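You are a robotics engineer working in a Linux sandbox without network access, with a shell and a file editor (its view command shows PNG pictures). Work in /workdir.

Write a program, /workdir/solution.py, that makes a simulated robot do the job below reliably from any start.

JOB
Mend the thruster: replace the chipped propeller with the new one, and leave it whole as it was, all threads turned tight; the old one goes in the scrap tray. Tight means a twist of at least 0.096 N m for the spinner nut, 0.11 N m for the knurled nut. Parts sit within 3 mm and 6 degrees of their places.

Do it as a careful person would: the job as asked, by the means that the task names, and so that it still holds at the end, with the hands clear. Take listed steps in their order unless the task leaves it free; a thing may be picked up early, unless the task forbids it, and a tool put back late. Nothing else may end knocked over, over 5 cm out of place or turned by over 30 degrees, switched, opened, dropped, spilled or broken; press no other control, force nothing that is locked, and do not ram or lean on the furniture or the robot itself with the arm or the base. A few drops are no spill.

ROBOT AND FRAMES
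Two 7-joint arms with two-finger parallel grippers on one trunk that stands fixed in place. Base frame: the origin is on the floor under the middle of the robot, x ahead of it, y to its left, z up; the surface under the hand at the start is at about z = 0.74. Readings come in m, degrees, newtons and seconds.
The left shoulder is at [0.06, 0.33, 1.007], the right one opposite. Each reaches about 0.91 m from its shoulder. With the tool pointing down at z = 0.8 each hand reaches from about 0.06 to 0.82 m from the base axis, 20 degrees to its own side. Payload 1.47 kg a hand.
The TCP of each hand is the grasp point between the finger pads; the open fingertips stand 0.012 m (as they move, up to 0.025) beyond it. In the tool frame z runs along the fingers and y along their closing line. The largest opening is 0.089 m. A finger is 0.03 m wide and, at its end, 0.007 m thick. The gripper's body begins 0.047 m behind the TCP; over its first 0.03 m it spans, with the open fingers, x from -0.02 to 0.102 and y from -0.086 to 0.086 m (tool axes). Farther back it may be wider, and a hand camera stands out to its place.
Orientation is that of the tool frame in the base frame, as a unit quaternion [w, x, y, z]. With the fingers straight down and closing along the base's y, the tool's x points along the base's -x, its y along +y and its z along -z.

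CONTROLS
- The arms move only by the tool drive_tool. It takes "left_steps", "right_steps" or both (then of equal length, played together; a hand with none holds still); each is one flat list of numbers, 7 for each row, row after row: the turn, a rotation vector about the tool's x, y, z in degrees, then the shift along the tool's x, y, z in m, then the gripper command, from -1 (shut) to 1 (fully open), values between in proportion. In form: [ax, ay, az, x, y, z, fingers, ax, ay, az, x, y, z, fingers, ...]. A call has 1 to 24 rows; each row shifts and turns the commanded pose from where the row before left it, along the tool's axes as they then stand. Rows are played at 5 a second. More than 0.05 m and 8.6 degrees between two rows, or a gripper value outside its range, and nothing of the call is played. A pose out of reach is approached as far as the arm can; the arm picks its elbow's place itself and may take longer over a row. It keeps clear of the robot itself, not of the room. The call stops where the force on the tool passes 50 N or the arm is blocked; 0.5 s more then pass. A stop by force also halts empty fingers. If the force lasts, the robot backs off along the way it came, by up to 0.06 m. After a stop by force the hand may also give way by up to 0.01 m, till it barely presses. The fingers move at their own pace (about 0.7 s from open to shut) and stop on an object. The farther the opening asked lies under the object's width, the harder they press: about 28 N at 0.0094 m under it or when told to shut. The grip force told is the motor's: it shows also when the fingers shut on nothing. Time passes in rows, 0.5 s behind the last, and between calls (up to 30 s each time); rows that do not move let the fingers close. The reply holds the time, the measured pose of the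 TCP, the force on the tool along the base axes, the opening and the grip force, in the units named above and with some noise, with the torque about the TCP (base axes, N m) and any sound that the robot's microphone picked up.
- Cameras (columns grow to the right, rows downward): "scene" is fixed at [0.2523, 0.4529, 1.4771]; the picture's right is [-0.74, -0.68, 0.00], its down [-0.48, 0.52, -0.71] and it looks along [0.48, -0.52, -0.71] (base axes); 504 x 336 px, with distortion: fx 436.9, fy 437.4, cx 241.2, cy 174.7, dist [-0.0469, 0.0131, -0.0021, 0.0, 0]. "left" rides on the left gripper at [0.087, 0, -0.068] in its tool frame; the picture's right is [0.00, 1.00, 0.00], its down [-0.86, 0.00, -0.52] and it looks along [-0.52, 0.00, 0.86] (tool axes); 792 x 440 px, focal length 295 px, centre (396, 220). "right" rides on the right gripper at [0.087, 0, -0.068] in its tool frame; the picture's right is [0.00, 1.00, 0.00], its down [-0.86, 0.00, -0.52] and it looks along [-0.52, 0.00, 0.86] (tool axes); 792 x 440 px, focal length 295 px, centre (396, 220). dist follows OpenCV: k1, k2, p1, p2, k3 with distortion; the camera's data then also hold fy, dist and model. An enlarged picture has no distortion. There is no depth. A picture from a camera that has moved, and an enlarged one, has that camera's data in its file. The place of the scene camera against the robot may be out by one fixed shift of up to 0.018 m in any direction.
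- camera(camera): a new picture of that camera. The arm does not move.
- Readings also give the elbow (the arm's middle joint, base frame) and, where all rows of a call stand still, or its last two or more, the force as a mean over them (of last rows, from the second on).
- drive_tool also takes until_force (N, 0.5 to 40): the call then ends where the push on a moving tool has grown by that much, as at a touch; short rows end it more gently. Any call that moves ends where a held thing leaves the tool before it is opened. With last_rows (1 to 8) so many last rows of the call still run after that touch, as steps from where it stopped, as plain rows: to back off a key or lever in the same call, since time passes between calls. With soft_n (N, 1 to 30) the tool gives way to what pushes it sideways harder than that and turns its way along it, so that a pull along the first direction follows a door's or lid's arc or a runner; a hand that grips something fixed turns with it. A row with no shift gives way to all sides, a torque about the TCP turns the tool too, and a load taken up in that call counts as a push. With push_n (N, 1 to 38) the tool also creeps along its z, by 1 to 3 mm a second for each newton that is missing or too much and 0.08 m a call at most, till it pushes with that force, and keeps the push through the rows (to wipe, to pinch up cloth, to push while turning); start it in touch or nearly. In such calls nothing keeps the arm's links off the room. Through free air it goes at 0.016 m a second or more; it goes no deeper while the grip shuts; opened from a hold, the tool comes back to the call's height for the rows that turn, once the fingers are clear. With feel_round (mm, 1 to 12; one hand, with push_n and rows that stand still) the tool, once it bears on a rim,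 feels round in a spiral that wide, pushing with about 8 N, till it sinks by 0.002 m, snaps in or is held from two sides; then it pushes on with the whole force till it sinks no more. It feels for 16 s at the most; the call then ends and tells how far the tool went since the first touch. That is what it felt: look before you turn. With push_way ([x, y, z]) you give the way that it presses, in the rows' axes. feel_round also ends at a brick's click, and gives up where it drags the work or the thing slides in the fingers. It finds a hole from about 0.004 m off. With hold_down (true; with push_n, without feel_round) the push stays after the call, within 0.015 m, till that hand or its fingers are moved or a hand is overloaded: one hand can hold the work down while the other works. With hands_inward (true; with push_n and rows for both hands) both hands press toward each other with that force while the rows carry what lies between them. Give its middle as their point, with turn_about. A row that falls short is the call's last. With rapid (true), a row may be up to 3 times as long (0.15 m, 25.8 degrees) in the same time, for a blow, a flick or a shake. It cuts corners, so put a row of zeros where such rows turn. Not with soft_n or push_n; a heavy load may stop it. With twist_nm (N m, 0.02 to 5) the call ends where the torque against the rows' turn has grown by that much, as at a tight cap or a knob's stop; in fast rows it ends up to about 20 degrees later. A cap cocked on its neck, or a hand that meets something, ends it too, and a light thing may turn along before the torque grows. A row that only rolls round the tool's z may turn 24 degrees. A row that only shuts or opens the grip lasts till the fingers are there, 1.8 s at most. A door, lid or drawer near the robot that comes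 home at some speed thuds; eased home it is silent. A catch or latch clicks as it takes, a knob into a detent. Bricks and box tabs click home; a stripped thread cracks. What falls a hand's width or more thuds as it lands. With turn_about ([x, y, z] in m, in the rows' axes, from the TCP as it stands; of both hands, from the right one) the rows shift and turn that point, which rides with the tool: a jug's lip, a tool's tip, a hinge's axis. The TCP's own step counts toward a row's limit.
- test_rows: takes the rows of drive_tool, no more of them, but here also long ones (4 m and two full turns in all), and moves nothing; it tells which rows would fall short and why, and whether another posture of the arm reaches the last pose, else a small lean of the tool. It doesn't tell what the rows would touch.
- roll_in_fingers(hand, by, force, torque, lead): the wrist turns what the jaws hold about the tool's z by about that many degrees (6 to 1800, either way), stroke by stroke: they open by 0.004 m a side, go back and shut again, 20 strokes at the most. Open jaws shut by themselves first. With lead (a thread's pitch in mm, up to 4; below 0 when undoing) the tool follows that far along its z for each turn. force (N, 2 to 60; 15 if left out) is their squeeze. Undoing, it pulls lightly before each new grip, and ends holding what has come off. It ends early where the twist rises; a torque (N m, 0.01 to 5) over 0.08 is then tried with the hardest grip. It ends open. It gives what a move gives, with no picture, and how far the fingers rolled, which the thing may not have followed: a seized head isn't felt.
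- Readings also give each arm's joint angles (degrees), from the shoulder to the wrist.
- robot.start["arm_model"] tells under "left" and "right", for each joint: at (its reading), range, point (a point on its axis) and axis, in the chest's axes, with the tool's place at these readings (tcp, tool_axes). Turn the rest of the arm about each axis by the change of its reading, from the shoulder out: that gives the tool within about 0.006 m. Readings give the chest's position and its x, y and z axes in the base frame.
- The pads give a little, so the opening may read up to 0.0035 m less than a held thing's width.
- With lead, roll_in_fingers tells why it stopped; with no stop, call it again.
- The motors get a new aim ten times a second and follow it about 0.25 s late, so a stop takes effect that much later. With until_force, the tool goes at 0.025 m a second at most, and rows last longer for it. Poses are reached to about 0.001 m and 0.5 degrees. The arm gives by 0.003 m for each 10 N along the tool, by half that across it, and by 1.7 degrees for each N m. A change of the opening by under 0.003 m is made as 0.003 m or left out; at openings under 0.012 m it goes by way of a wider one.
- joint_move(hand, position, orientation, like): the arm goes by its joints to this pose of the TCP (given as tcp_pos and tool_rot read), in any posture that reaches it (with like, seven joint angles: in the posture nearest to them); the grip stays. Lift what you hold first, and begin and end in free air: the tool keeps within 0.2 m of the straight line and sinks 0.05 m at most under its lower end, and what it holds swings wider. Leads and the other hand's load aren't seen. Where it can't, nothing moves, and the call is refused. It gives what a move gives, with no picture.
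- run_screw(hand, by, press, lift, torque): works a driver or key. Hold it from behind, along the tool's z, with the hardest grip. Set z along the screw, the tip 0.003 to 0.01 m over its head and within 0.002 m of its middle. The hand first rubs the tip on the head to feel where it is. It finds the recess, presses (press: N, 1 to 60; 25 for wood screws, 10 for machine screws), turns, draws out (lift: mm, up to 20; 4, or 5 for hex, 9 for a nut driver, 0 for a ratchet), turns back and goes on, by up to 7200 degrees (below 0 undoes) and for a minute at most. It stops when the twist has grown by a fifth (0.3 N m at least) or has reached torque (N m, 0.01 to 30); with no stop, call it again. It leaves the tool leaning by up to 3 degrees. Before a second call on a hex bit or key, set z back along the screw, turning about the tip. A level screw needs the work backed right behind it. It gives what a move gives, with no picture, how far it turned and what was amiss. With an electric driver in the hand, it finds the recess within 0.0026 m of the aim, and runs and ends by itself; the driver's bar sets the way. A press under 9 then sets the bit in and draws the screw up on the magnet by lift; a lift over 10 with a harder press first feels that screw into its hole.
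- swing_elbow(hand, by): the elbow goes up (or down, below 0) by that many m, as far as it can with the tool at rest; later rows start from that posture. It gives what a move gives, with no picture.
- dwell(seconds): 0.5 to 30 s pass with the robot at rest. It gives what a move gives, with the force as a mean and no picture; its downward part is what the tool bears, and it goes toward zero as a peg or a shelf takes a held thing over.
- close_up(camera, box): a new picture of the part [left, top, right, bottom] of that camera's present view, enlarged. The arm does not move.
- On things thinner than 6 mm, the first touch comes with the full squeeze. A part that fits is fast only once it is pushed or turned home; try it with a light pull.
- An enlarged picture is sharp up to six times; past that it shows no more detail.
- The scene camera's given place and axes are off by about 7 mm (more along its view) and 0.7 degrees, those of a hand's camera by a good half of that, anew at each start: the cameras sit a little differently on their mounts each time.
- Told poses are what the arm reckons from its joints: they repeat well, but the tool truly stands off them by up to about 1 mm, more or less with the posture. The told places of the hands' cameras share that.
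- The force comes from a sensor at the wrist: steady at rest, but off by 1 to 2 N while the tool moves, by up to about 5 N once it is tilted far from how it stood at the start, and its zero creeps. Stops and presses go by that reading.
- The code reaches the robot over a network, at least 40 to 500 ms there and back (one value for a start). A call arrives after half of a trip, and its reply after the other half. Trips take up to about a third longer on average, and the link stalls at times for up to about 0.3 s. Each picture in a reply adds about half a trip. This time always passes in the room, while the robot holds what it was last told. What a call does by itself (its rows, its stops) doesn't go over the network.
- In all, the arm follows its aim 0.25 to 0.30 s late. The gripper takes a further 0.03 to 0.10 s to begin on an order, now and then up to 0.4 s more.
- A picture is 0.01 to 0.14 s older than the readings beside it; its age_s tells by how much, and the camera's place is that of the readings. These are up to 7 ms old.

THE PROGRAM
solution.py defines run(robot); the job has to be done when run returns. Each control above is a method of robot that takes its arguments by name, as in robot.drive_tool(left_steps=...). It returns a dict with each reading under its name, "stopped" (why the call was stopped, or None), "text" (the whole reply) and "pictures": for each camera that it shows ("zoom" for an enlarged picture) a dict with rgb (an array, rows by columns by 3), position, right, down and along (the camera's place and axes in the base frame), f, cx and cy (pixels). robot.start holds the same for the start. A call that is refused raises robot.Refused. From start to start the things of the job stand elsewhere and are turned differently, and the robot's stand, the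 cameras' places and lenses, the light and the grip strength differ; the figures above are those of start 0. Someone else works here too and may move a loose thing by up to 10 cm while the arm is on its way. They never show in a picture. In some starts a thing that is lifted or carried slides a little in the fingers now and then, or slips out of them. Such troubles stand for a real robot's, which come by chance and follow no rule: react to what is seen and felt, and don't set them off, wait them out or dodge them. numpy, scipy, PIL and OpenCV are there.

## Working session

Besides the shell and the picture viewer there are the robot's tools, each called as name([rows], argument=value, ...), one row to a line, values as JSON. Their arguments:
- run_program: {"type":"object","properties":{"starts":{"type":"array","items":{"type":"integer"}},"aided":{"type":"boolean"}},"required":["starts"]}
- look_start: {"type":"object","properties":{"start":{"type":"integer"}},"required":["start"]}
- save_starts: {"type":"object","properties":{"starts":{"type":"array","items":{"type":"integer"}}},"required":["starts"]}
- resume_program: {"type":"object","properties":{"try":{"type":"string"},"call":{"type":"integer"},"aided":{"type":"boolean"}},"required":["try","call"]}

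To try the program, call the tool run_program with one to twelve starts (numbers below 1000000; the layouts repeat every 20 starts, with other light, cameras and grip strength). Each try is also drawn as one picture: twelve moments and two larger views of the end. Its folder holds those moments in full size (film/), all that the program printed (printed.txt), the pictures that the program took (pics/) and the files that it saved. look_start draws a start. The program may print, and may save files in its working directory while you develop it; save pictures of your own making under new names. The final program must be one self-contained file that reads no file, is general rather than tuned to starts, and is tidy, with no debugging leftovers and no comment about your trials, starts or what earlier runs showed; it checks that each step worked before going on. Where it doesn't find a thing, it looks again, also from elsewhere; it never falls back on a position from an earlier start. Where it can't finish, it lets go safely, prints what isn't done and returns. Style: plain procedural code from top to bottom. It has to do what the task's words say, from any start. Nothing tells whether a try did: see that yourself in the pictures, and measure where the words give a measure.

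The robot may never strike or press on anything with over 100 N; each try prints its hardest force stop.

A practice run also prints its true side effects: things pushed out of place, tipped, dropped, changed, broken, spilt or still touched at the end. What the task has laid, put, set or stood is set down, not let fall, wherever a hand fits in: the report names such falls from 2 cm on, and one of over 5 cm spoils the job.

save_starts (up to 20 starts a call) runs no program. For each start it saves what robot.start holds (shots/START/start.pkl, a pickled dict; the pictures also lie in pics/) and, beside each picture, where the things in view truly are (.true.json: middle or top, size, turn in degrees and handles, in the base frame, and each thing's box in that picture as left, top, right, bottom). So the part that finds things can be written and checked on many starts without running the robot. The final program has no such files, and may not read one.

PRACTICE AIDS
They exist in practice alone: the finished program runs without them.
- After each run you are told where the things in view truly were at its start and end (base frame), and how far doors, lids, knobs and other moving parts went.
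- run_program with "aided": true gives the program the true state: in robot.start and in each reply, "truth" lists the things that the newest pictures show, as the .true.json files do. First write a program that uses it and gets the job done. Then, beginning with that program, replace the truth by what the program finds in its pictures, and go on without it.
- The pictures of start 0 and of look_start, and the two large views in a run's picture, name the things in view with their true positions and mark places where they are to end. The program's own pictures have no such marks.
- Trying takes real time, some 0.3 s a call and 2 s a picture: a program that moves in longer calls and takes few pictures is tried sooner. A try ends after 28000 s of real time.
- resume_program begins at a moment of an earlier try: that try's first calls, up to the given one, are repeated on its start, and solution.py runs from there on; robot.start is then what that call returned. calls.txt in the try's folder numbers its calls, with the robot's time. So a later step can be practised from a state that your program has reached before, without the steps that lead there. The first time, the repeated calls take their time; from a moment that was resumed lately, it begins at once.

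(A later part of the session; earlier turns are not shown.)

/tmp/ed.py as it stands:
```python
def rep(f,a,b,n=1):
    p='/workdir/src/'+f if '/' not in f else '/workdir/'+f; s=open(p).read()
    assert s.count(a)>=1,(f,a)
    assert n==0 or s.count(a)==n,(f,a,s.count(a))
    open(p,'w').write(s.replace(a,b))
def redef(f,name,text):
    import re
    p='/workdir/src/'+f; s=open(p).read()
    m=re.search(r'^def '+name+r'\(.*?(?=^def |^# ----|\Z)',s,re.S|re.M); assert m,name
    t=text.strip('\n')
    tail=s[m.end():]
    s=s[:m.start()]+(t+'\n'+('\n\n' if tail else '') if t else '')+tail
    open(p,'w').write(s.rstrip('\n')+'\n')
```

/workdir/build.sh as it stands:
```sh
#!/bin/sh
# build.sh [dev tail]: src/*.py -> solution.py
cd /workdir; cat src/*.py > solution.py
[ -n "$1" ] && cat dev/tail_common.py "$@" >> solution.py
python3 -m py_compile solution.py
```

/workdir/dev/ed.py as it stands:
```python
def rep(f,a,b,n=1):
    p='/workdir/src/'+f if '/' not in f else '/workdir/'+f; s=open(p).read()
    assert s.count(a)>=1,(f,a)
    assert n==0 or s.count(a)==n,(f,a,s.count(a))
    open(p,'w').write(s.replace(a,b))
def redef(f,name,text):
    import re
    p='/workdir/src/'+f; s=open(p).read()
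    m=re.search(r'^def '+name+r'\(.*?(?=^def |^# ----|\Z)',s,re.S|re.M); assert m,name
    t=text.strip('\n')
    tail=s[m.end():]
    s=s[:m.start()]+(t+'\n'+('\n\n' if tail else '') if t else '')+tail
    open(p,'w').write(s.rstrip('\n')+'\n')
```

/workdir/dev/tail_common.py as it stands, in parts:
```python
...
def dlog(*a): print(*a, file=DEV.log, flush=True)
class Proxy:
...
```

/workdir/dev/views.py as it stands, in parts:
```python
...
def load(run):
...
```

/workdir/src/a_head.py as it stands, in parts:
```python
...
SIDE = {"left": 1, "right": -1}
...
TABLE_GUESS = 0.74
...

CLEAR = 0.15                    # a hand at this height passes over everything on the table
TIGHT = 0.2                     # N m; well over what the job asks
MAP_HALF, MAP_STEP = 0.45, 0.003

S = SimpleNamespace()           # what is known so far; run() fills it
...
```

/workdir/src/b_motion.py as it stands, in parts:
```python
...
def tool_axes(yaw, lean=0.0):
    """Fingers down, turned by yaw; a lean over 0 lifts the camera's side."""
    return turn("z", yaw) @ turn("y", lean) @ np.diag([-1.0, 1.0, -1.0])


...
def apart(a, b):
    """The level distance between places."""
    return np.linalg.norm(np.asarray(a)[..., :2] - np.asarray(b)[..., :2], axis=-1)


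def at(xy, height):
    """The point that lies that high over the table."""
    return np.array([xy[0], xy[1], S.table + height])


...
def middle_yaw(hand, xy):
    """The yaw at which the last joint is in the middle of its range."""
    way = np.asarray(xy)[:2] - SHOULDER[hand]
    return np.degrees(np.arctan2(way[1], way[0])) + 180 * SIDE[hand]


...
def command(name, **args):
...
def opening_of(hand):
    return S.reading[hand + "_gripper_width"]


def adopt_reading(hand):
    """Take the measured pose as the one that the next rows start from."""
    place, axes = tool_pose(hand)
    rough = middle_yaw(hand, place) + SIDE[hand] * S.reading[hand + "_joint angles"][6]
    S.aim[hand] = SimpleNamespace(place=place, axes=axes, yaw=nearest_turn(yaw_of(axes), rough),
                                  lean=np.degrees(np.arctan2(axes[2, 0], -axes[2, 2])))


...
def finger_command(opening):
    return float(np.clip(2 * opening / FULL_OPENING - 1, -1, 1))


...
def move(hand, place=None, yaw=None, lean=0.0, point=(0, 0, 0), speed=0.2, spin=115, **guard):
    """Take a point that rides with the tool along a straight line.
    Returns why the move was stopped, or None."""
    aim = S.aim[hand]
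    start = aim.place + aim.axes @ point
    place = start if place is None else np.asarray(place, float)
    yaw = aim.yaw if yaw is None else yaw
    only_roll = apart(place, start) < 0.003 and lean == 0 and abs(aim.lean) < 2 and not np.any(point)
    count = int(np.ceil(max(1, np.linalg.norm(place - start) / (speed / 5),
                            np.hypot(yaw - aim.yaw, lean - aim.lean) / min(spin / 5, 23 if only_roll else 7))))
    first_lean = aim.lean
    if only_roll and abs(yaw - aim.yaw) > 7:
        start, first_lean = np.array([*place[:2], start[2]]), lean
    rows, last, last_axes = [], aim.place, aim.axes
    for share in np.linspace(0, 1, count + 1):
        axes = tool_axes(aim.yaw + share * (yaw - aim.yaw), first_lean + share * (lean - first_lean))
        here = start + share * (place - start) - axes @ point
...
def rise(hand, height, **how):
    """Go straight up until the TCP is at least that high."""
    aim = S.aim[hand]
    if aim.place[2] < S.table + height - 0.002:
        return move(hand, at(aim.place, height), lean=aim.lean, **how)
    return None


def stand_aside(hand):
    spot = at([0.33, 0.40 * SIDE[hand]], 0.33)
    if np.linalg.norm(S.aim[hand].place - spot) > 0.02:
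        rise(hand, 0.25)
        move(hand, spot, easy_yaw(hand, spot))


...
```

```bash
cd /workdir && grep -E '#[0-9]+ +[0-9.]+ (drive|swing) l' runs/009_start0/log.txt | awk '{print}' | sed -E 's/F \[.*\] Mz/Mz/; s/ +/ /g' | cut -c1-150 | awk 'NR%4==0 || /swing/' | head -120
```

```text
 #59 82.3 drive l n3 [536.1 77.3 899.9] y12.7 l-0.2 r-0.1 Mz -0.01 w 0.0889 0.1 q [ 55 19 -30 107 11 57 -147] 
 #67 91.4 drive l n1 [534. 56.8 899.3] y-172.2 l0.1 r0.0 Mz -0.02 w 0.0889 0.0 q [ 79 31 -58 104 29 62 18] 
 #68 92.6 swing l n0 [534.4 57.2 899.7] y-172.2 l0.2 r-0.1 Mz -0.01 w 0.0889 0.3 q [ 68 24 -43 104 19 59 25] left hand out of reach, approached as far
 #75 100.2 drive l n1 [535.2 28. 910.3] y-82.5 l0.0 r-0.2 Mz -0.02 w 0.0889 0.2 q [ 78 33 -56 98 30 66 111] 
 #76 101.8 swing l n0 [534.4 28.2 910.4] y-82.5 l0.0 r0.0 Mz -0.01 w 0.0889 0.1 q [ 44 21 -13 100 5 60 126] left hand out of reach, approached as far 
 #85 111.5 drive l n5 [ 535.6 30.1 1069.6] y147.7 l0.1 r0.2 Mz -0.01 w 0.0889 0.1 q [30 17 2 78 0 85 0] 
 #93 119.8 drive l n3 [534.6 29.8 990.1] y32.8 l-0.0 r0.1 Mz 0.0 w 0.0889 0.1 q [ 19 18 16 91 -5 72 -112] 
 #101 128.1 drive l n1 [534.7 29.3 989.6] y-97.2 l0.2 r-0.2 Mz -0.01 w 0.0889 0.0 q [ 42 18 -11 91 4 72 113] 
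 #111 143.9 drive l n5 [535. 29.7 989.7] y32.5 l-0.1 r0.1 Mz -0.01 w 0.0889 0.1 q [ 21 18 13 91 -4 72 -112] 
 #133 182.4 drive l n5 [535.4 179.9 990. ] y162.6 l-0.1 r-0.5 Mz -0.01 w 0.0889 0.0 q [ 18 5 0 107 0 68 0] 
 #141 191.9 drive l n7 [384.6 30.3 989.9] y-107.7 l0.2 r-0.0 Mz -0.01 w 0.0889 0.1 q [ 32 -6 10 120 1 66 114] 
 #149 199.9 drive l n1 [385.3 29.7 990.3] y22.3 l-0.0 r0.2 Mz -0.01 w 0.0889 0.0 q [ 40 -6 3 119 0 67 -115] 
 #159 211.0 drive l n6 [654.4 43.8 989.8] y-90.4 l0.1 r-0.1 Mz -0.01 w 0.0889 0.0 q [ 46 49 -43 51 31 90 103] 
 #161 213.1 swing l n0 [654.8 43.9 989.5] y-90.6 l0.1 r-0.1 Mz -0.01 w 0.0889 0.0 q [ 42 47 -35 51 24 88 105] left hand out of reach, approached as fa
 #167 221.6 drive l n5 [665.4 128. 890.8] y161.2 l-0.3 r0.1 Mz -0.02 w 0.0889 0.1 q [ 28 38 -14 77 9 66 -5] 
 #175 233.8 drive l n4 [663.7 127.6 989.8] y46.5 l0.1 r0.0 Mz 0.0 w 0.0889 0.1 q [ 13 35 9 65 -5 80 -112] 
 #233 359.6 drive l n1 [534.4 74.6 855.8] y16.8 l0.1 r-0.1 Mz -0.01 w 0.0341 0.0 q [ 20 20 9 110 -4 50 -132] 
 #237 366.0 drive l n1 [535. 76.3 855.3] y-73.3 l-0.1 r-0.2 Mz -0.03 w 0.0337 0.0 q [ 55 23 -30 110 15 51 125] 
 #241 374.5 drive l n1 [535.3 75.1 856.8] y-73.5 l0.1 r-0.5 Mz -0.02 w 0.0343 0.0 q [ 56 23 -31 109 15 52 124] 
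 #245 383.9 drive l n1 [535. 75.5 855.5] y-72.5 l0.1 r0.2 Mz -0.01 w 0.0343 0.0 q [ 55 23 -30 110 14 51 126] 
 #249 392.7 drive l n1 [534.8 76.4 859.2] y-73.7 l-0.1 r0.1 Mz -0.01 w 0.0337 0.1 q [ 54 22 -29 110 14 51 125] 
 #253 401.4 drive l n1 [534.8 75.7 858.1] y-73.2 l0.0 r-0.2 Mz -0.02 w 0.0343 0.1 q [ 55 23 -29 109 14 52 126] 
 #257 409.8 drive l n1 [534.8 76. 859.1] y-73.0 l0.1 r0.1 Mz -0.01 w 0.0343 0.1 q [ 54 22 -29 110 14 51 126] 
 #261 420.3 drive l n1 [534.9 76.1 858.9] y-73.1 l0.1 r-0.1 Mz -0.02 w 0.0343 0.1 q [ 54 22 -29 109 14 52 126] 
 #265 430.2 drive l n1 [534.7 75.8 860. ] y-73.2 l0.0 r-0.2 Mz -0.01 w 0.0337 0.0 q [ 53 22 -28 109 13 52 126] 
 #269 439.6 drive l n5 [535.3 76. 879.9] y-73.2 l-0.2 r-0.1 Mz -0.03 w 0.0205 27.4 q [ 53 20 -28 108 12 54 127] 
 #273 453.0 drive l n21 [415.2 -39.7 783.2] y73.9 l-0.1 r-0.1 Mz -0.01 w 0.0205 27.9 q [ 46 24 1 119 -1 38 -60] 
 #279 461.3 drive l n5 [414. -40.3 888.6] y73.9 l-0.2 r0.1 Mz -0.02 w 0.0337 0.1 q [ 44 13 2 114 -1 53 -59] 
 #284 470.0 drive l n1 [535.3 29.8 829.7] y89.9 l-0.2 r-0.1 Mz 0.0 w 0.0581 27.7 q [ 37 27 -5 105 3 49 -60] 
 #288 481.0 drive l n22 [385.7 156.4 793.8] y91.9 l-0.3 r-0.2 Mz -0.01 w 0.0581 27.6 q [ 34 1 -6 150 0 30 -60] 
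 #294 489.4 drive l n5 [384.1 155.5 900.7] y91.9 l-0.7 r-0.1 Mz -0.01 w 0.0739 0.0 q [ 33 -14 -4 143 -2 51 -58] 
 #299 497.3 drive l n1 [535.5 30.1 849.8] y12.5 l0.2 r0.1 Mz -0.01 w 0.0319 0.0 q [ 43 25 -12 104 6 52 -140] 
 #303 503.6 drive l n1 [534.8 30. 848.2] y-77.3 l-0.0 r0.2 Mz -0.01 w 0.0319 0.1 q [ 80 41 -58 102 40 60 110] 
 #307 513.6 drive l n1 [534.7 29.8 849.2] y-77.3 l-0.2 r-0.0 Mz -0.01 w 0.0319 0.0 q [ 80 41 -59 102 40 61 110] 
 #311 522.4 drive l n1 [534.8 30.2 850.7] y-77.3 l0.1 r-0.1 Mz -0.01 w 0.0319 0.0 q [ 80 40 -58 102 39 61 110] 
 #315 532.9 drive l n1 [534.9 29.7 850.9] y-77.4 l0.0 r-0.2 Mz -0.01 w 0.0319 0.2 q [ 80 41 -59 102 40 61 110] 
 #319 541.3 drive l n1 [534.6 28.9 852.1] y-77.5 l-0.1 r0.1 Mz -0.01 w 0.0319 0.0 q [ 80 40 -59 102 39 61 110] 
 #323 550.0 drive l n1 [535.4 29.8 851.9] y-77.2 l0.0 r0.0 Mz -0.01 w 0.0319 0.0 q [ 80 40 -58 102 39 61 110] 
 #327 558.6 drive l n1 [534.6 30.3 853.6] y-77.3 l-0.2 r-0.0 Mz -0.01 w 0.0319 0.1 q [ 80 40 -58 102 39 61 110] 
 #331 567.3 drive l n1 [534.7 29.5 853.5] y-77.5 l-0.1 r0.1 Mz -0.01 w 0.0319 0.0 q [ 80 40 -58 102 38 61 110] 
 #335 576.6 drive l n5 [535.2 29.9 874.6] y-77.3 l-0.2 r-0.0 Mz -0.02 w 0.0187 28.1 q [ 81 38 -60 101 37 63 111] 
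 #341 589.0 drive l n11 [358.2 -2.8 765.1] y-93.3 l-0.3 r-0.2 Mz -0.01 w 0.0187 27.4 q [103 29 -53 131 40 37 106] STOP 10 (left hand): the force on th
 #345 594.5 drive l n3 [358.1 -4.1 991. ] y-93.3 l-0.4 r0.1 Mz 0.0 w 0.0319 0.1 q [ 153 16 -111 118 17 68 122] 
 #401 685.1 swing l n0 [664.2 132.8 889.7] y47.3 l0.0 r0.3 Mz -0.01 w 0.0884 0.0 q [ 170 -44 -138 77 -29 70 -99] left hand out of reach, approached as
 #406 690.3 swing l n0 [664.3 130.8 890.3] y161.7 l-0.1 r0.0 Mz -0.01 w 0.0884 0.0 q [ 170 -44 -138 77 -29 70 16] left hand out of reach, approached a
 #409 693.8 drive l n7 [664.6 130.7 890.4] y-83.1 l0.1 r0.1 Mz -0.01 w 0.0884 0.0 q [ 167 -46 -132 76 -35 72 133] 
 #411 695.9 swing l n0 [664.4 130.5 890.7] y-83.4 l-0.0 r0.2 Mz -0.01 w 0.0884 0.1 q [ 175 -41 -146 78 -23 68 128] left hand out of reach, approached 
 #415 703.1 swing l n0 [664.2 130.9 889.2] y-78.2 l-0.2 r-0.3 Mz 0.0 w 0.0264 0.1 q [ 172 -43 -142 77 -26 69 134] left hand out of reach, approached a
 #420 713.6 drive l n5 [664.8 131.3 799.7] y-78.2 l-0.0 r0.2 Mz -0.01 w 0.0147 27.7 q [ 166 -54 -134 81 -41 63 142] 
 #427 724.2 drive l n2 [536.1 30.1 875.9] y-170.8 l-1.7 r-0.0 Mz 0.0 w 0.0147 27.7 q [ 159 -48 -110 98 -46 71 70] 
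 #431 733.3 drive l n5 [537.6 31.2 890.1] y-97.3 l-0.2 r-0.2 Mz 0.0 w 0.0889 0.0 q [ 163 -37 -120 99 -35 65 137] 
 #433 735.4 swing l n0 [536.3 30.3 890. ] y-97.4 l-0.2 r-0.3 Mz -0.01 w 0.0889 0.0 q [ 172 -30 -132 100 -25 61 131] left hand out of reach, approached
 #437 739.5 drive l n1 [533.8 29.8 889.7] y147.7 l0.3 r0.0 Mz -0.01 w 0.0889 0.0 q [ 156 -50 -104 99 -51 73 31] 
 #438 740.9 swing l n0 [534.3 29.4 889.8] y147.7 l0.3 r0.0 Mz -0.02 w 0.0889 0.0 q [ 172 -30 -132 101 -25 60 16] left hand out of reach, approached as
 #443 746.7 swing l n0 [535.2 30.7 889.9] y32.8 l-0.1 r0.2 Mz -0.01 w 0.0889 0.1 q [ 173 -29 -134 101 -24 61 -99] left hand out of reach, approached a
 #453 761.0 drive l n5 [358.6 -2.2 889.7] y-112.6 l-0.3 r-0.2 Mz -0.01 w 0.0889 0.1 q [ 156 -5 -107 129 -6 50 120] 
 #460 774.5 drive l n10 [358.8 -3.1 768.1] y-167.9 l-0.2 r-0.1 Mz 0.0 w 0.0317 0.1 q [ 166 -35 -119 130 -48 42 94] 
 #464 781.7 drive l n8 [535.8 29.5 887.3] y-121.9 l1.8 r-0.4 Mz 0.0 w 0.0196 28.2 q [ 167 -35 -123 99 -34 64 113] 
 #471 794.1 drive l n24 [535.1 29.1 856. ] y78.2 l0.1 r-0.2 Mz -0.01 w 0.0196 27.9 q [ 155 -58 -102 100 -59 75 -34] 
 #475 800.3 drive l n11 [534.7 29.8 854.6] y-76.9 l-0.0 r0.2 Mz 0.0 w 0.0317 0.2 q [ 169 -36 -128 102 -33 58 157] 
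 #479 809.0 drive l n13 [534.7 29. 853. ] y-77.4 l0.2 r-0.3 Mz -0.01 w 0.0317 0.1 q [ 169 -36 -128 102 -33 59 156] 
 #483 817.8 drive l n13 [534.8 29.6 852.1] y-77.0 l-0.1 r-0.2 Mz -0.01 w 0.0323 0.0 q [ 168 -37 -127 102 -34 59 157] 
 #487 826.7 drive l n13 [535.5 29.8 851.5] y-77.1 l-0.2 r-0.3 Mz -0.01 w 0.0319 0.0 q [ 168 -37 -128 102 -33 58 157] 
 #491 836.1 drive l n13 [534.6 29.8 851.2] y-77.3 l0.1 r0.1 Mz 0.0 w 0.0319 0.0 q [ 168 -37 -126 102 -35 59 158] 
 #495 844.7 drive l n13 [534.7 29.6 850.5] y-77.1 l-0.2 r0.1 Mz 0.0 w 0.0319 0.1 q [ 168 -37 -127 103 -35 58 158] 
 #499 853.5 drive l n13 [535.2 30.2 849.4] y-76.9 l-0.2 r-0.4 Mz 0.01 w 0.0319 0.0 q [ 167 -38 -126 102 -35 59 158] 
 #503 862.5 drive l n13 [535.3 30.7 848.5] y-77.4 l-0.1 r-0.1 Mz 0.0 w 0.0319 0.2 q [ 166 -38 -125 102 -36 59 158] 
 #507 868.0 drive l n4 [535.1 30. 848.3] y-122.3 l0.1 r-0.1 Mz -0.01 w 0.0319 0.0 q [ 162 -44 -117 101 -44 63 118] 
 #511 871.8 drive l n1 [535.1 29.8 848.4] y-131.2 l-0.3 r0.0 Mz 0.14 w 0.0187 27.6 q [ 161 -45 -116 101 -45 64 109] 
 #515 875.3 drive l n1 [535.3 29.9 848.4] y-143.2 l-0.1 r-0.1 Mz 0.29 w 0.0191 28.0 q [ 160 -47 -114 101 -47 65 98] 
 #520 884.5 drive l n23 [ 330.5 400.6 1069.4] y59.2 l0.2 r-0.3 Mz 0.0 w 0.0889 0.0 q [ 94 -89 -35 126 -50 130 -65] 
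```

```bash
cd /workdir && python3 -c "
import pickle,numpy as np
s=pickle.load(open('shots/0/start.pkl','rb'))
import pprint; pprint.pprint(s['arm_model'],width=200)
"; grep -E '#(33[5-9]|34[0-9]|35[0-3]) ' runs/009_start0/log.txt | cut -c1-260
```

```text
{'left': {'at': [63.71, -25.23, -24.71, 120.6, -10.4, 82.66, -137.55],
          'axis': [[0.0, 0.0, -1.0], [0.8966, 0.4429, 0.0], [0.1888, -0.3821, -0.9046], [0.6469, 0.7414, -0.1782], [-0.732, 0.6693, 0.1273], [0.6749, 0.7379, 0.0009], [-0.0009, -0.0004, 1.0]],
          'point': [[0.06, 0.33, 0.0], [0.06, 0.33, 0.0], [0.0047, 0.442, 0.2651], [0.0435, 0.413, 0.2854], [0.3108, 0.1875, 0.3174], [0.3108, 0.1875, 0.3174], [0.3669, 0.1362, 0.2204]],
          'range': [[-175.0, 175.0], [-116.0, 118.0], [-175.0, 175.0], [-3.0, 181.0], [-175.0, 175.0], [-95.0, 178.0], [-175.0, 175.0]],
          'slides': [False, False, False, False, False, False, False],
          'tcp': [0.3671, 0.1363, 0.0707],
          'tool_axes': [[-1.0, -0.0001, -0.0009], [-0.0001, 1.0, 0.0004], [0.0009, 0.0004, -1.0]]},
 'right': {'at': [46.16, -17.11, -8.99, 111.65, -2.66, 85.29, -142.15],
           'axis': [[0.0, 0.0, 1.0], [-0.7213, 0.6927, 0.0], [-0.2038, -0.2122, 0.9557], [-0.609, 0.7918, 0.046], [0.7877, 0.6106, -0.0825], [-0.6127, 0.7903, -0.0003], [-0.0002, -0.0005, -1.0]],
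           'point': [[0.06, -0.33, 0.0], [0.06, -0.33, 0.0], [0.0003, -0.3922, 0.28], [0.0405, -0.3621, 0.2953], [0.3175, -0.1519, 0.3442], [0.3175, -0.1519, 0.3442], [0.3776, -0.1054, 0.2471]],
           'range': [[-175.0, 175.0], [-116.0, 118.0], [-175.0, 175.0], [-3.0, 181.0], [-175.0, 175.0], [-95.0, 178.0], [-175.0, 175.0]],
           'slides': [False, False, False, False, False, False, False],
           'tcp': [0.3776, -0.1055, 0.0973],
           'tool_axes': [[-1.0, 0.0012, 0.0002], [0.0012, 1.0, -0.0005], [-0.0002, -0.0005, -1.0]]}}
      #335  576.6 drive l n5 [535.2  29.9 874.6] y-77.3 l-0.2 r-0.0 F [-0.3, -0.3, -0.5] Mz -0.02 w 0.0187 28.1 q [ 81  38 -60 101  37  63 111] 
      #336  577.5 drive l n1 [534.8  29.9 886.5] y-77.3 l-0.1 r0.1 F [-0.3, -0.4, -0.6] Mz -0.01 w 0.0187 28.0 q [ 81  37 -60 100  36  64 112] 
      #337  579.9 drive l n8 [358.   -3.  886.1] y-93.3 l0.1 r0.2 F [0.0, -0.2, -0.7] Mz 0.0 w 0.0187 27.9 q [130  14 -84 129  17  51 122] 
      #338  584.8 drive l n21 [358.   -2.4 781.1] y-93.2 l0.1 r0.1 F [-0.2, -0.2, -0.6] Mz -0.01 w 0.0187 28.2 q [106  27 -57 132  37  39 108] 
      #341  589.0 drive l n11 [358.2  -2.8 765.1] y-93.3 l-0.3 r-0.2 F [-0.1, -0.4, 0.3] Mz -0.01 w 0.0187 27.4 q [103  29 -53 131  40  37 106] STOP 10 (left hand): the force on the tool changed by as much as was asked; the commanded pose now lies on the row's
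      #342  590.0 drive l n1 [358.2  -2.7 765. ] y-93.3 l-0.3 r-0.2 F [-0.1, -0.3, -0.1] Mz 0.0 w 0.0319 0.1 q [103  29 -53 131  40  37 106] 
      #343  591.5 drive l n4 [357.5  -3.2 795.5] y-93.3 l-0.3 r-0.2 F [-0.1, -0.3, -0.2] Mz -0.02 w 0.0319 0.1 q [107  24 -59 132  34  40 110] 
      #344  593.2 drive l n5 [358.2  -3.3 886.6] y-93.3 l-0.3 r-0.2 F [-0.2, -0.2, 0.0] Mz -0.01 w 0.0319 0.0 q [129  11 -82 129  15  50 124] 
      #345  594.5 drive l n3 [358.1  -4.1 991. ] y-93.3 l-0.4 r0.1 F [-0.2, -0.2, 0.0] Mz 0.0 w 0.0319 0.1 q [ 153   16 -111  118   17   68  122] 
      #346  600.0 drive l n24 [ 334.9  318.7 1055.7] y101.2 l-0.1 r-0.1 F [-0.2, 0.0, -0.3] Mz 0.0 w 0.0319 0.1 q [ 142   47 -153  136   19   88  -99] 
      #347  601.9 drive l n6 [ 328.7  399.2 1071.8] y59.9 l0.1 r0.2 F [-0.2, -0.4, -0.2] Mz 0.0 w 0.0319 0.0 q [ 137   42 -161  133   12   88 -149] 
      #348  605.8 drive r n12 [ 533.8   30.3 1070. ] y-27.8 l-0.1 r-0.1 F [0.0, 0.2, 0.3] Mz -0.01 w 0.0889 0.2 q [  47   26  -14   65    6   89 -118] 
      #351  609.0 drive r n5 [ 533.3   29.7 1069.9] y-142.8 l-0.1 r-0.0 F [0.1, 0.2, -0.1] Mz -0.01 w 0.0889 0.0 q [ 59  29 -34  65  16  90  -8] 
      #352  609.9 drive r n1 [ 534.8   29.7 1070.4] y-142.6 l-0.1 r-0.0 F [0.3, 0.3, -0.2] Mz -0.01 w 0.0889 0.0 q [ 59  29 -34  65  16  90  -9] 
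```

```bash
cd /workdir && for s in 1 5 11; do echo == $s; grep -E '#[0-9]+ +[0-9.]+ (drive|swing) ' runs/009_start$s/log.txt | python3 -c "
import sys,re,numpy as np
for l in sys.stdin:
    q=np.array(re.search(r' q \[(.*?)\]',l).group(1).split(),float)
    if abs(q[2])>50 or abs(q[4])>35: print(re.sub(r' +',' ',re.sub(r'F \[.*\] Mz','Mz',l))[:130].rstrip())
" | awk 'NR%3==1' | head -30; done; grep -l joint_move runs/*/solution.py; grep -h -A3 'joint' runs/00[2-8]*/calls.txt | head -20
```

```text
== 1
 #54 85.9 drive r n9 [ 531.8 -119.9 979.9] y-21.1 l0.2 r-0.0 Mz 0.0 w 0.0887 0.0 q [ 143 -21 -110 104 -21 70 -120]
 #61 93.1 swing r n0 [532.3 -74.8 900.3] y-21.1 l0.2 r0.2 Mz 0.0 w 0.0887 0.0 q [ 167 -23 -134 107 -19 58 -118] right hand out of
 #68 100.9 drive r n5 [ 533.3 -120.4 910.6] y163.4 l-0.0 r-0.3 Mz 0.0 w 0.0887 0.1 q [ 155 -19 -127 111 -18 58 53]
 #75 107.7 drive r n5 [ 534.3 -147. 900.6] y73.7 l-0.2 r0.1 Mz 0.0 w 0.0887 0.0 q [ 155 -17 -131 114 -15 56 138]
 #82 114.6 drive r n4 [ 535.5 -120. 1069.7] y88.7 l-0.1 r0.2 Mz -0.01 w 0.0887 0.1 q [ 152 -15 -119 90 -13 83 124]
 #87 120.1 swing r n0 [ 534.7 -119. 1070.7] y-156.1 l-0.1 r0.1 Mz 0.0 w 0.0887 0.0 q [ 150 -16 -116 90 -15 84 10] right hand out o
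 #92 125.6 swing r n0 [ 535.8 -119.9 1069.9] y-40.9 l0.1 r-0.0 Mz 0.0 w 0.0887 0.0 q [ 150 -16 -117 90 -14 83 -105] right hand out
 #99 133.0 drive r n1 [ 535.5 -120.1 990.8] y-156.0 l-0.1 r-0.0 Mz -0.01 w 0.0887 0.0 q [ 155 -14 -125 102 -12 70 9]
 #106 147.4 drive r n1 [ 535.3 -119.7 990.8] y88.9 l-0.2 r0.0 Mz 0.0 w 0.0887 0.0 q [ 155 -14 -126 102 -12 70 124]
 #111 152.8 swing r n0 [ 535.7 -119.1 990.4] y-156.3 l0.1 r-0.1 Mz -0.01 w 0.0887 0.0 q [ 153 -15 -123 102 -13 70 10] right hand o
 #116 158.5 swing r n0 [ 534.8 -120. 990.1] y-40.9 l-0.3 r-0.4 Mz 0.0 w 0.0887 0.0 q [ 150 -16 -120 102 -15 71 -104] right hand ou
 #124 176.2 drive l n1 [535.1 30.6 990.7] y147.8 l0.4 r-0.2 Mz 0.0 w 0.0884 0.0 q [ 77 26 -56 91 22 74 -14]
 #134 198.4 drive r n12 [478.5 -14. 891. ] y-28.0 l0.1 r0.3 Mz 0.0 w 0.0887 0.1 q [ 163 -28 -119 110 -28 59 -96]
 #139 204.4 drive r n1 [478.9 -12.4 889.9] y-142.7 l-0.2 r-0.1 Mz 0.0 w 0.0887 0.1 q [ 162 -30 -117 109 -30 60 21]
 #144 210.1 drive r n1 [479.2 -13.9 890.3] y101.9 l0.3 r-0.1 Mz 0.0 w 0.0887 0.1 q [ 163 -28 -118 110 -29 59 135]
 #150 221.5 drive r n7 [ 534.7 -164.9 856. ] y64.1 l-0.2 r0.0 Mz -0.01 w 0.0337 0.0 q [ 148 -23 -126 118 -24 51 152]
 #153 224.4 drive r n1 [ 535.2 -165.9 855.1] y64.1 l-0.1 r-0.1 Mz 0.08 w 0.0207 28.2 q [ 148 -23 -126 118 -24 51 152]
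 #156 231.9 drive r n13 [ 535. -166. 855.6] y63.8 l-0.1 r0.2 Mz 0.0 w 0.0337 0.0 q [ 147 -24 -124 118 -26 51 153]
 #159 237.3 drive r n1 [ 535. -165.8 856.4] y-26.0 l-0.1 r0.2 Mz -0.01 w 0.0337 0.1 q [130 -63 -91 114 -65 78 -93]
 #162 244.9 drive r n12 [ 535.5 -165.8 856.9] y-25.8 l-0.2 r0.1 Mz -0.02 w 0.0204 28.3 q [130 -63 -91 113 -65 78 -94]
 #165 250.4 drive r n1 [ 535.2 -165.5 857. ] y64.1 l-0.2 r0.0 Mz -0.01 w 0.0204 28.0 q [ 147 -24 -124 118 -26 51 153]
 #168 258.3 drive r n13 [ 535.4 -165.8 858.3] y63.4 l-0.2 r0.4 Mz -0.02 w 0.0337 0.2 q [ 147 -24 -124 117 -25 52 153]
 #171 263.7 drive r n1 [ 534.9 -164.3 859.1] y-26.0 l0.0 r0.0 Mz -0.01 w 0.0337 0.1 q [130 -63 -91 113 -65 79 -93]
 #174 271.2 drive r n12 [ 535.3 -165.8 858.6] y-26.0 l-0.0 r-0.1 Mz 0.0 w 0.0204 27.9 q [130 -63 -91 113 -66 79 -93]
 #177 276.5 drive r n1 [ 535.2 -165.6 859.6] y63.8 l0.0 r0.4 Mz -0.03 w 0.0204 28.0 q [ 147 -24 -124 117 -25 52 153]
 #180 284.1 drive r n13 [ 534.5 -165.9 859.2] y63.8 l0.0 r0.4 Mz -0.01 w 0.0337 0.1 q [ 146 -24 -123 117 -26 52 153]
 #183 289.6 drive r n1 [ 535.1 -166.2 859.9] y-26.2 l0.1 r0.1 Mz -0.01 w 0.0337 0.1 q [130 -64 -90 113 -65 80 -93]
 #186 297.3 drive r n12 [ 534.8 -165.5 860.8] y-25.4 l0.1 r0.2 Mz 0.0 w 0.0204 27.6 q [130 -64 -90 113 -66 80 -94]
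 #189 301.8 drive r n6 [ 414.3 -119.9 889. ] y-29.2 l0.1 r0.2 Mz 0.0 w 0.0204 28.1 q [123 -60 -78 131 -59 78 -76]
 #194 311.9 drive r n1 [ 414.5 -119.5 769.9] y-29.5 l0.2 r-0.3 Mz -0.01 w 0.0337 0.1 q [130 -63 -97 134 -74 67 -71]
== 5
 #2 4.2 drive r n4 [ 440.7 -31. 1080. ] y-6.8 l0.1 r-0.1 Mz 0.0 w 0.089 0.1 q [ 89 2 -52 97 2 82 -136]
 #37 57.5 drive r n1 [534.7 58. 900.5] y177.1 l-0.0 r-0.1 Mz 0.0 w 0.089 0.2 q [ 77 44 -55 84 37 72 21]
 #117 175.4 swing r n0 [ 535.5 -119.2 991.3] y-41.1 l0.1 r-0.1 Mz 0.0 w 0.089 0.1 q [ 170 -11 -143 102 -7 70 -110] right hand out
 #124 184.2 drive r n6 [ 535. -119.4 989.9] y88.7 l-0.0 r0.0 Mz 0.01 w 0.089 0.1 q [ 154 -14 -124 102 -13 70 124]
 #129 195.0 drive r n7 [ 329.5 -400.7 1070.2] y-59.5 l0.0 r0.3 Mz 0.01 w 0.089 0.0 q [ 137 42 -161 134 13 87 -150]
 #166 253.8 drive r n10 [ 330.2 -399.6 1070.5] y78.3 l0.1 r-0.2 Mz 0.0 w 0.0336 0.2 q [ 75 76 -140 128 44 115 30]
 #170 263.0 drive r n9 [534.9 -15.3 855.2] y78.4 l0.1 r-0.2 Mz 0.01 w 0.0336 0.0 q [ 84 47 -66 99 46 66 107]
 #173 266.3 drive r n1 [534.7 -15.9 855.6] y78.4 l0.1 r-0.2 Mz -0.02 w 0.0218 24.7 q [ 84 47 -66 99 46 66 107]
 #180 284.8 drive r n12 [535.3 -15.6 857.5] y78.1 l-0.2 r-0.1 Mz 0.01 w 0.0336 0.1 q [ 85 47 -66 99 47 66 106]
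 #185 295.8 drive r n1 [534.9 -16.1 857. ] y78.6 l-0.0 r-0.3 Mz 0.0 w 0.0211 24.7 q [ 84 46 -65 99 46 66 107]
 #192 313.1 drive r n13 [534.7 -15.8 858.9] y78.2 l-0.2 r-0.3 Mz 0.01 w 0.0339 0.1 q [ 85 46 -66 99 46 66 107]
 #197 323.5 drive r n1 [535. -15.9 859.4] y78.2 l-0.2 r0.1 Mz 0.01 w 0.0208 24.9 q [ 84 47 -66 99 46 67 106]
 #204 342.4 drive r n13 [534.7 -16.2 860.7] y78.2 l-0.2 r0.1 Mz 0.01 w 0.0336 0.0 q [ 84 46 -66 99 46 67 107]
 #220 376.6 swing l n0 [536.5 77.3 891.7] y17.4 l-0.1 r-0.2 Mz -0.02 w 0.0336 0.0 q [ 171 -22 -139 107 -17 57 -123] left hand out
 #224 382.7 drive l n1 [535.4 76.9 856.2] y16.9 l-0.1 r-0.1 Mz -0.02 w 0.0336 0.0 q [ 160 -32 -125 108 -32 56 -114]
 #227 388.4 drive l n1 [535.4 76.8 855.7] y-72.9 l0.2 r0.0 Mz -0.02 w 0.0336 0.1 q [ 165 -29 -131 108 -27 55 154]
 #230 396.6 drive l n12 [535.6 76.4 856.8] y-73.2 l-0.1 r0.1 Mz -0.03 w 0.0205 25.0 q [ 164 -29 -130 109 -27 54 153]
 #233 402.7 drive l n1 [535.2 76.6 855.6] y16.9 l0.1 r0.0 Mz -0.01 w 0.0205 24.7 q [146 -63 -95 105 -65 79 -96]
 #236 410.8 drive l n13 [535.8 76.3 857.8] y16.8 l0.1 r-0.1 Mz -0.02 w 0.0336 0.0 q [146 -63 -95 105 -65 79 -96]
 #239 416.9 drive l n1 [535.2 75.9 858.4] y-73.2 l-0.0 r0.2 Mz -0.02 w 0.0336 0.0 q [ 163 -30 -129 108 -28 55 154]
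 #242 424.9 drive l n12 [535.8 76.8 858.2] y-73.2 l-0.2 r-0.0 Mz -0.04 w 0.0205 24.8 q [ 163 -30 -129 109 -28 55 154]
 #245 431.2 drive l n1 [534.4 76.4 858.2] y16.8 l0.2 r0.0 Mz -0.01 w 0.0205 25.2 q [146 -64 -94 105 -65 80 -96]
 #248 439.3 drive l n13 [535.7 76.3 860. ] y16.8 l0.1 r-0.2 Mz -0.02 w 0.0336 0.0 q [146 -64 -94 104 -65 80 -96]
 #251 445.0 drive l n1 [535.2 75.9 861.1] y-73.4 l-0.1 r0.2 Mz -0.02 w 0.0336 0.1 q [ 162 -30 -128 108 -28 55 154]
 #254 454.1 drive l n12 [535.4 77. 860.3] y-72.8 l-0.1 r-0.2 Mz -0.02 w 0.0205 24.5 q [ 162 -30 -128 108 -28 56 154]
 #257 461.4 drive l n1 [534.4 76.4 862.5] y17.1 l0.3 r0.1 Mz -0.02 w 0.0205 25.0 q [146 -64 -93 104 -65 81 -96]
 #260 467.5 drive l n1 [534.6 76.4 890.3] y-72.9 l0.3 r-0.2 Mz -0.03 w 0.0205 24.7 q [ 160 -28 -125 106 -26 60 153]
 #265 479.8 drive l n10 [399.5 -34.2 771.9] y-91.8 l1.0 r-0.0 Mz -0.02 w 0.0205 24.6 q [ 176 -38 -126 119 -44 47 166] STOP 10 (lef
 #268 484.9 drive l n5 [400. -33.6 889.2] y-91.8 l0.8 r-0.3 Mz -0.02 w 0.0336 0.0 q [ 164 -27 -110 115 -30 59 157]
 #271 489.8 drive l n5 [536.1 31.1 870.1] y-89.8 l-0.2 r0.1 Mz -0.02 w 0.0736 0.1 q [ 167 -35 -126 102 -32 60 143]
== 11
 #2 6.1 drive r n4 [ 441.7 -31.4 1080.8] y-6.8 l-0.1 r-0.2 Mz 0.0 w 0.0889 0.1 q [ 89 2 -52 97 1 82 -136]
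 #13 21.4 drive r n6 [ 487.5 82.4 1069.8] y108.6 l0.1 r-0.1 Mz 0.0 w 0.0889 0.0 q [ 77 34 -54 65 27 92 101]
 #53 88.8 drive r n6 [ 329.4 -400.7 1071.1] y-59.5 l-0.1 r0.1 Mz 0.01 w 0.0889 0.0 q [ 76 -76 -40 128 -44 116 -78]
 #60 100.1 drive l n3 [478.8 129.2 900.5] y14.5 l0.0 r-0.1 Mz -0.01 w 0.0889 0.0 q [ 92 9 -68 124 11 53 -148]
 #69 112.3 drive l n1 [483.6 108.2 900.5] y-170.4 l-0.0 r0.2 Mz -0.01 w 0.0889 0.0 q [ 78 9 -52 121 9 53 30]
 #79 124.0 drive l n2 [484.6 81.8 980.4] y-80.5 l-0.0 r0.2 Mz -0.01 w 0.0889 0.0 q [ 98 11 -72 110 11 67 122]
 #86 132.7 drive l n1 [ 484.9 81.1 1070.1] y149.5 l-0.1 r0.3 Mz -0.01 w 0.0889 0.2 q [ 85 5 -57 97 4 81 -3]
 #93 141.5 drive l n3 [483.6 82.2 989.8] y34.7 l0.1 r0.0 Mz -0.01 w 0.0889 0.0 q [ 80 5 -51 109 4 68 -118]
 #100 150.3 drive l n5 [484.6 80.5 990.2] y-95.3 l0.1 r0.1 Mz -0.01 w 0.0889 0.0 q [105 18 -82 108 19 70 101]
 #172 309.6 drive l n12 [484. 127.6 856.8] y-70.4 l0.1 r0.1 Mz 0.02 w 0.0203 26.8 q [ 96 29 -75 124 35 53 110]
 #177 320.8 drive l n1 [484.2 127.4 856.5] y-70.3 l-0.1 r0.1 Mz 0.01 w 0.0335 0.1 q [ 95 28 -74 124 34 53 110]
 #184 340.7 drive l n12 [484.2 127.4 857.6] y-70.6 l-0.1 r0.1 Mz 0.03 w 0.0203 26.7 q [ 94 26 -73 124 32 52 112]
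 #189 352.6 drive l n1 [484.3 127.6 859. ] y-70.5 l0.1 r0.1 Mz 0.01 w 0.0335 0.0 q [ 94 25 -72 124 31 52 113]
 #196 372.6 drive l n12 [484. 127.2 859. ] y-70.3 l0.1 r0.2 Mz -0.01 w 0.0203 26.9 q [ 93 24 -71 125 29 51 114]
 #201 383.4 drive l n1 [484. 127.3 860.6] y-70.6 l0.1 r0.1 Mz 0.01 w 0.0335 0.0 q [ 92 23 -70 125 28 51 115]
 #206 394.6 drive l n1 [483.8 128.1 889. ] y-70.8 l0.1 r0.1 Mz 0.01 w 0.0203 27.0 q [ 97 19 -75 123 23 54 118]
 #217 421.1 drive l n5 [483.8 82.1 871.1] y90.3 l-0.3 r-0.0 Mz 0.01 w 0.0736 0.0 q [ 79 17 -51 120 16 51 -71]
 #227 443.8 drive l n10 [337.3 213.9 781.3] y97.0 l-0.2 r-0.1 Mz 0.01 w 0.058 26.5 q [ 77 -15 -60 162 -29 28 -40] STOP 9 (left han
 #231 450.7 drive l n5 [337.4 214.3 900.1] y22.3 l0.2 r0.0 Mz 0.01 w 0.0325 0.0 q [ 82 -50 -55 152 -42 68 -100]
 #235 458.6 drive l n10 [484.4 81.9 848.9] y14.7 l0.2 r-0.3 Mz 0.02 w 0.0325 0.1 q [ 160 -21 -127 121 -22 48 -119]
 #238 462.7 drive l n1 [484.6 80.8 848.8] y14.7 l-0.3 r0.2 Mz 0.03 w 0.0192 27.2 q [ 158 -23 -124 120 -25 49 -117]
 #241 471.0 drive l n13 [485. 81.9 848.5] y14.1 l-0.1 r-0.1 Mz 0.01 w 0.032 0.0 q [140 -60 -93 116 -64 75 -94]
 #244 477.5 drive l n1 [484.3 80.2 848.7] y-75.3 l-0.2 r-0.0 Mz 0.01 w 0.032 0.1 q [ 160 -21 -127 121 -23 48 151]
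 #247 485.9 drive l n12 [484.2 80.8 852.2] y-75.8 l-0.3 r0.1 Mz -0.01 w 0.0187 27.0 q [ 159 -21 -126 121 -22 48 150]
 #250 492.8 drive l n1 [485.3 80.7 852. ] y14.7 l-0.2 r-0.3 Mz 0.01 w 0.0192 27.2 q [140 -60 -92 116 -64 75 -93]
 #253 501.4 drive l n13 [483.9 85.6 851.1] y14.5 l-0.2 r0.1 Mz 0.01 w 0.032 0.1 q [139 -60 -92 117 -64 76 -94]
 #256 507.9 drive l n1 [484.5 79.7 852.2] y-75.9 l-0.4 r0.2 Mz 0.01 w 0.032 0.0 q [ 159 -21 -126 121 -22 48 151]
 #259 516.5 drive l n12 [483.7 83.1 853.7] y-74.8 l0.0 r0.0 Mz 0.02 w 0.0192 26.5 q [ 159 -20 -126 121 -22 49 151]
 #262 523.4 drive l n1 [486.3 80.9 852.8] y14.8 l-0.1 r0.1 Mz 0.04 w 0.0187 26.4 q [140 -61 -92 116 -64 76 -93]
 #265 532.0 drive l n13 [485.6 87.5 854.6] y14.9 l-0.1 r0.7 Mz 0.04 w 0.0325 1.9 q [139 -61 -92 116 -64 77 -93]
runs/004_start0/solution.py
runs/005_start0/solution.py
runs/006_start1/solution.py
runs/006_start10/solution.py
runs/006_start4/solution.py
runs/007_start1/solution.py
runs/007_start10/solution.py
runs/007_start11/solution.py
runs/007_start13/solution.py
runs/007_start16/solution.py
runs/007_start2/solution.py
runs/007_start3/solution.py
runs/007_start5/solution.py
runs/007_start6/solution.py
runs/007_start7/solution.py
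runs/007_start8/solution.py
runs/007_start9/solution.py
3 7.4 s joint_move
4 8.7 s drive_tool
5 83.0 s roll_in_fingers
6 83.1 s close_up
--
12 191.9 s joint_move
13 192.1 s close_up
14 193.7 s drive_tool
15 194.9 s drive_tool
--
20 201.5 s joint_move
21 202.8 s drive_tool
22 275.7 s roll_in_fingers
23 275.8 s close_up
--
29 383.1 s joint_move
30 383.3 s close_up
31 384.9 s drive_tool
32 386.1 s drive_tool
--
```

```bash
cd /workdir
cat > /tmp/e.py <<'E'
exec(open('/workdir/dev/ed.py').read())
rep('b_motion.py','''    only_roll = apart(place, start) < 0.003 and lean == 0 and abs(aim.lean) < 2 and not np.any(point)
''','''    only_roll = np.linalg.norm(place - start) < 0.003 and lean == 0 and abs(aim.lean) < 2 and not np.any(point)
''')
redef('b_motion.py','stand_aside','''
def travel(hand, xy, height):
    """Go over a place with the wrist in its middle, which keeps the shoulder from winding up."""
    rise(hand, height)
    move(hand, yaw=middle_yaw(hand, S.aim[hand].place))
    yaw = middle_yaw(hand, xy)
    move(hand, at(xy, height), yaw)
    if abs(S.reading[hand + "_joint angles"][2]) > 15:
        rise(hand, HIGH)
        x, y, z, w = Rotation.from_matrix(tool_axes(yaw)).as_quat().tolist()
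        try:
            command("joint_move", hand=hand, position=S.aim[hand].place.tolist(), orientation=[w, x, y, z],
                    like=[float(180 - SIDE[hand] * yaw), 10, 0, 95, 0, 75, 0])
        except S.robot.Refused:
            command("swing_elbow", hand=hand, by=0.2)
        adopt_reading(hand)
        move(hand, at(xy, height), yaw)


def stand_aside(hand):
    spot = [0.33, 0.40 * SIDE[hand]]
    if apart(S.aim[hand].place, spot) > 0.02:
        travel(hand, spot, HIGH)
''')
redef('b_motion.py','go_over','''
def go_over(hand, xy, height, yaw, opening):
    """Bring the empty hand over a place, by a way that clears everything."""
    stand_aside("left" if hand == "right" else "right")
    rise(hand, CLEAR)
    S.fingers[hand] = finger_command(opening)
    if apart(S.aim[hand].place, xy) > 0.06:
        travel(hand, xy, height)
    rise(hand, height)
    if abs(yaw - S.aim[hand].yaw) > 30:
        move(hand, yaw=yaw)
    move(hand, at(xy, height), yaw)
''')
rep('a_head.py','''CLEAR = 0.15                    # a hand at this height passes over everything on the table
''','''CLEAR = 0.15                    # a hand at this height passes over everything on the table
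HIGH = 0.3                      # and here it has room to swing
''')
E
python3 /tmp/e.py
cat > dev/tail_x.py <<'E'
def run(robot):
    R = Proxy(robot)
    S.robot, S.reading, S.table, S.held, S.tray = R, robot.start, TABLE_GUESS, None, None
    S.aim = {}; S.fingers = {hand: finger_command(opening_of(hand)) for hand in SIDE}
    for hand in SIDE: adopt_reading(hand)
    for hand in SIDE:
        s = SIDE[hand]
        for xy in ([.535, .03*s], [.485, .12*s], [.36, 0], [.66, .13*s], [.38, .2*s], [.485, -.08*s], [.585, -.08*s]):
            dlog('== ', hand, xy)
            for w in (-135, 135, -135, 135):
                go_over(hand, np.array(xy), CLEAR, middle_yaw(hand, xy) + w, 0.03)
    for dz in (0.0003, 0.0006, 0.001, 0.002, 0.003, 0.005):
        try:
            R.drive_tool(right_steps=[0,0,23,0,0,-dz,0, 0,0,-23,0,0,dz,0]); print(dz, 'ok')
        except robot.Refused as e: print(dz, e)
E
./build.sh dev/tail_x.py
```

```text
(no output)
```

run_program(starts=[0], aided=true)

```text
start 0: the program ran to its end; ended at 291 s after 154 calls; force stops 0; side effects: none; picture: runs/010_start0/film.png
truly, at the start (base frame, m): new propeller middle [0.664, 0.131, 0.753], turned -85.0 degrees; propeller nozzle middle [0.535, 0.03, 0.808], turned -90.0 degrees; spinner nut middle [0.535, 0.03, 0.834], turned -90.0 degrees; knurled nut middle [0.535, 0.076, 0.836], turned -90.0 degrees; knurled nut middle [0.535, -0.016, 0.836], turned -90.0 degrees; chipped propeller middle [0.535, 0.03, 0.809], turned -90.0 degrees; scrap top [0.547, -0.093, 0.744], turned -176.0 degrees; shaft oiler middle [0.355, -0.312, 0.781], turned -97.0 degrees; scrap tray middle [0.547, -0.093, 0.755], turned -176.0 degrees; grease pot middle [0.423, -0.313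, 0.763], turned -83.0 degrees; cell tester middle [0.491, -0.313, 0.772], turned -76.0 degrees; green plug middle [0.411, 0.381, 0.746], turned -179.0 degrees; receiver battery middle [0.559, -0.313, 0.768], turned -104.0 degrees; blue plug middle [0.531, 0.391, 0.746], turned -179.0 degrees
truly, at the end (base frame, m): new propeller middle [0.664, 0.131, 0.753], turned -85.0 degrees; propeller nozzle middle [0.535, 0.03, 0.808], turned -90.0 degrees; spinner nut middle [0.535, 0.03, 0.834], turned -90.0 degrees; knurled nut middle [0.535, 0.076, 0.836], turned -90.0 degrees; knurled nut middle [0.535, -0.016, 0.836], turned -90.0 degrees; chipped propeller middle [0.535, 0.03, 0.809], turned -90.0 degrees; scrap top [0.547, -0.093, 0.744], turned -176.0 degrees; scrap tray middle [0.547, -0.093, 0.755], turned -176.0 degrees; leaflet middle [0.839, 0.009, 0.873], turned -92.0 degrees; yellow plug middle [0.351, 0.448, 0.747], turned -179.0 degrees; green plug middle [0.411, 0.381, 0.746], turned -179.0 degrees; blue plug middle [0.531, 0.391, 0.746], turned -179.0 degrees; red plug middle [0.469, 0.538, 0.747], turned -1.0 degrees; receiver battery middle [0.559, -0.313, 0.768], turned -104.0 degrees; spares case middle [0.627, -0.312, 0.763], turned -90.0 degrees; cell tester middle [0.491, -0.313, 0.772], turned -76.0 degrees
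0.0003 ok
0.0006 ok
0.001 ok
0.002 row 1 steps farther than a row can; nothing moved
0.003 row 1 steps farther than a row can; nothing moved
0.005 row 1 steps farther than a row can; nothing moved
```

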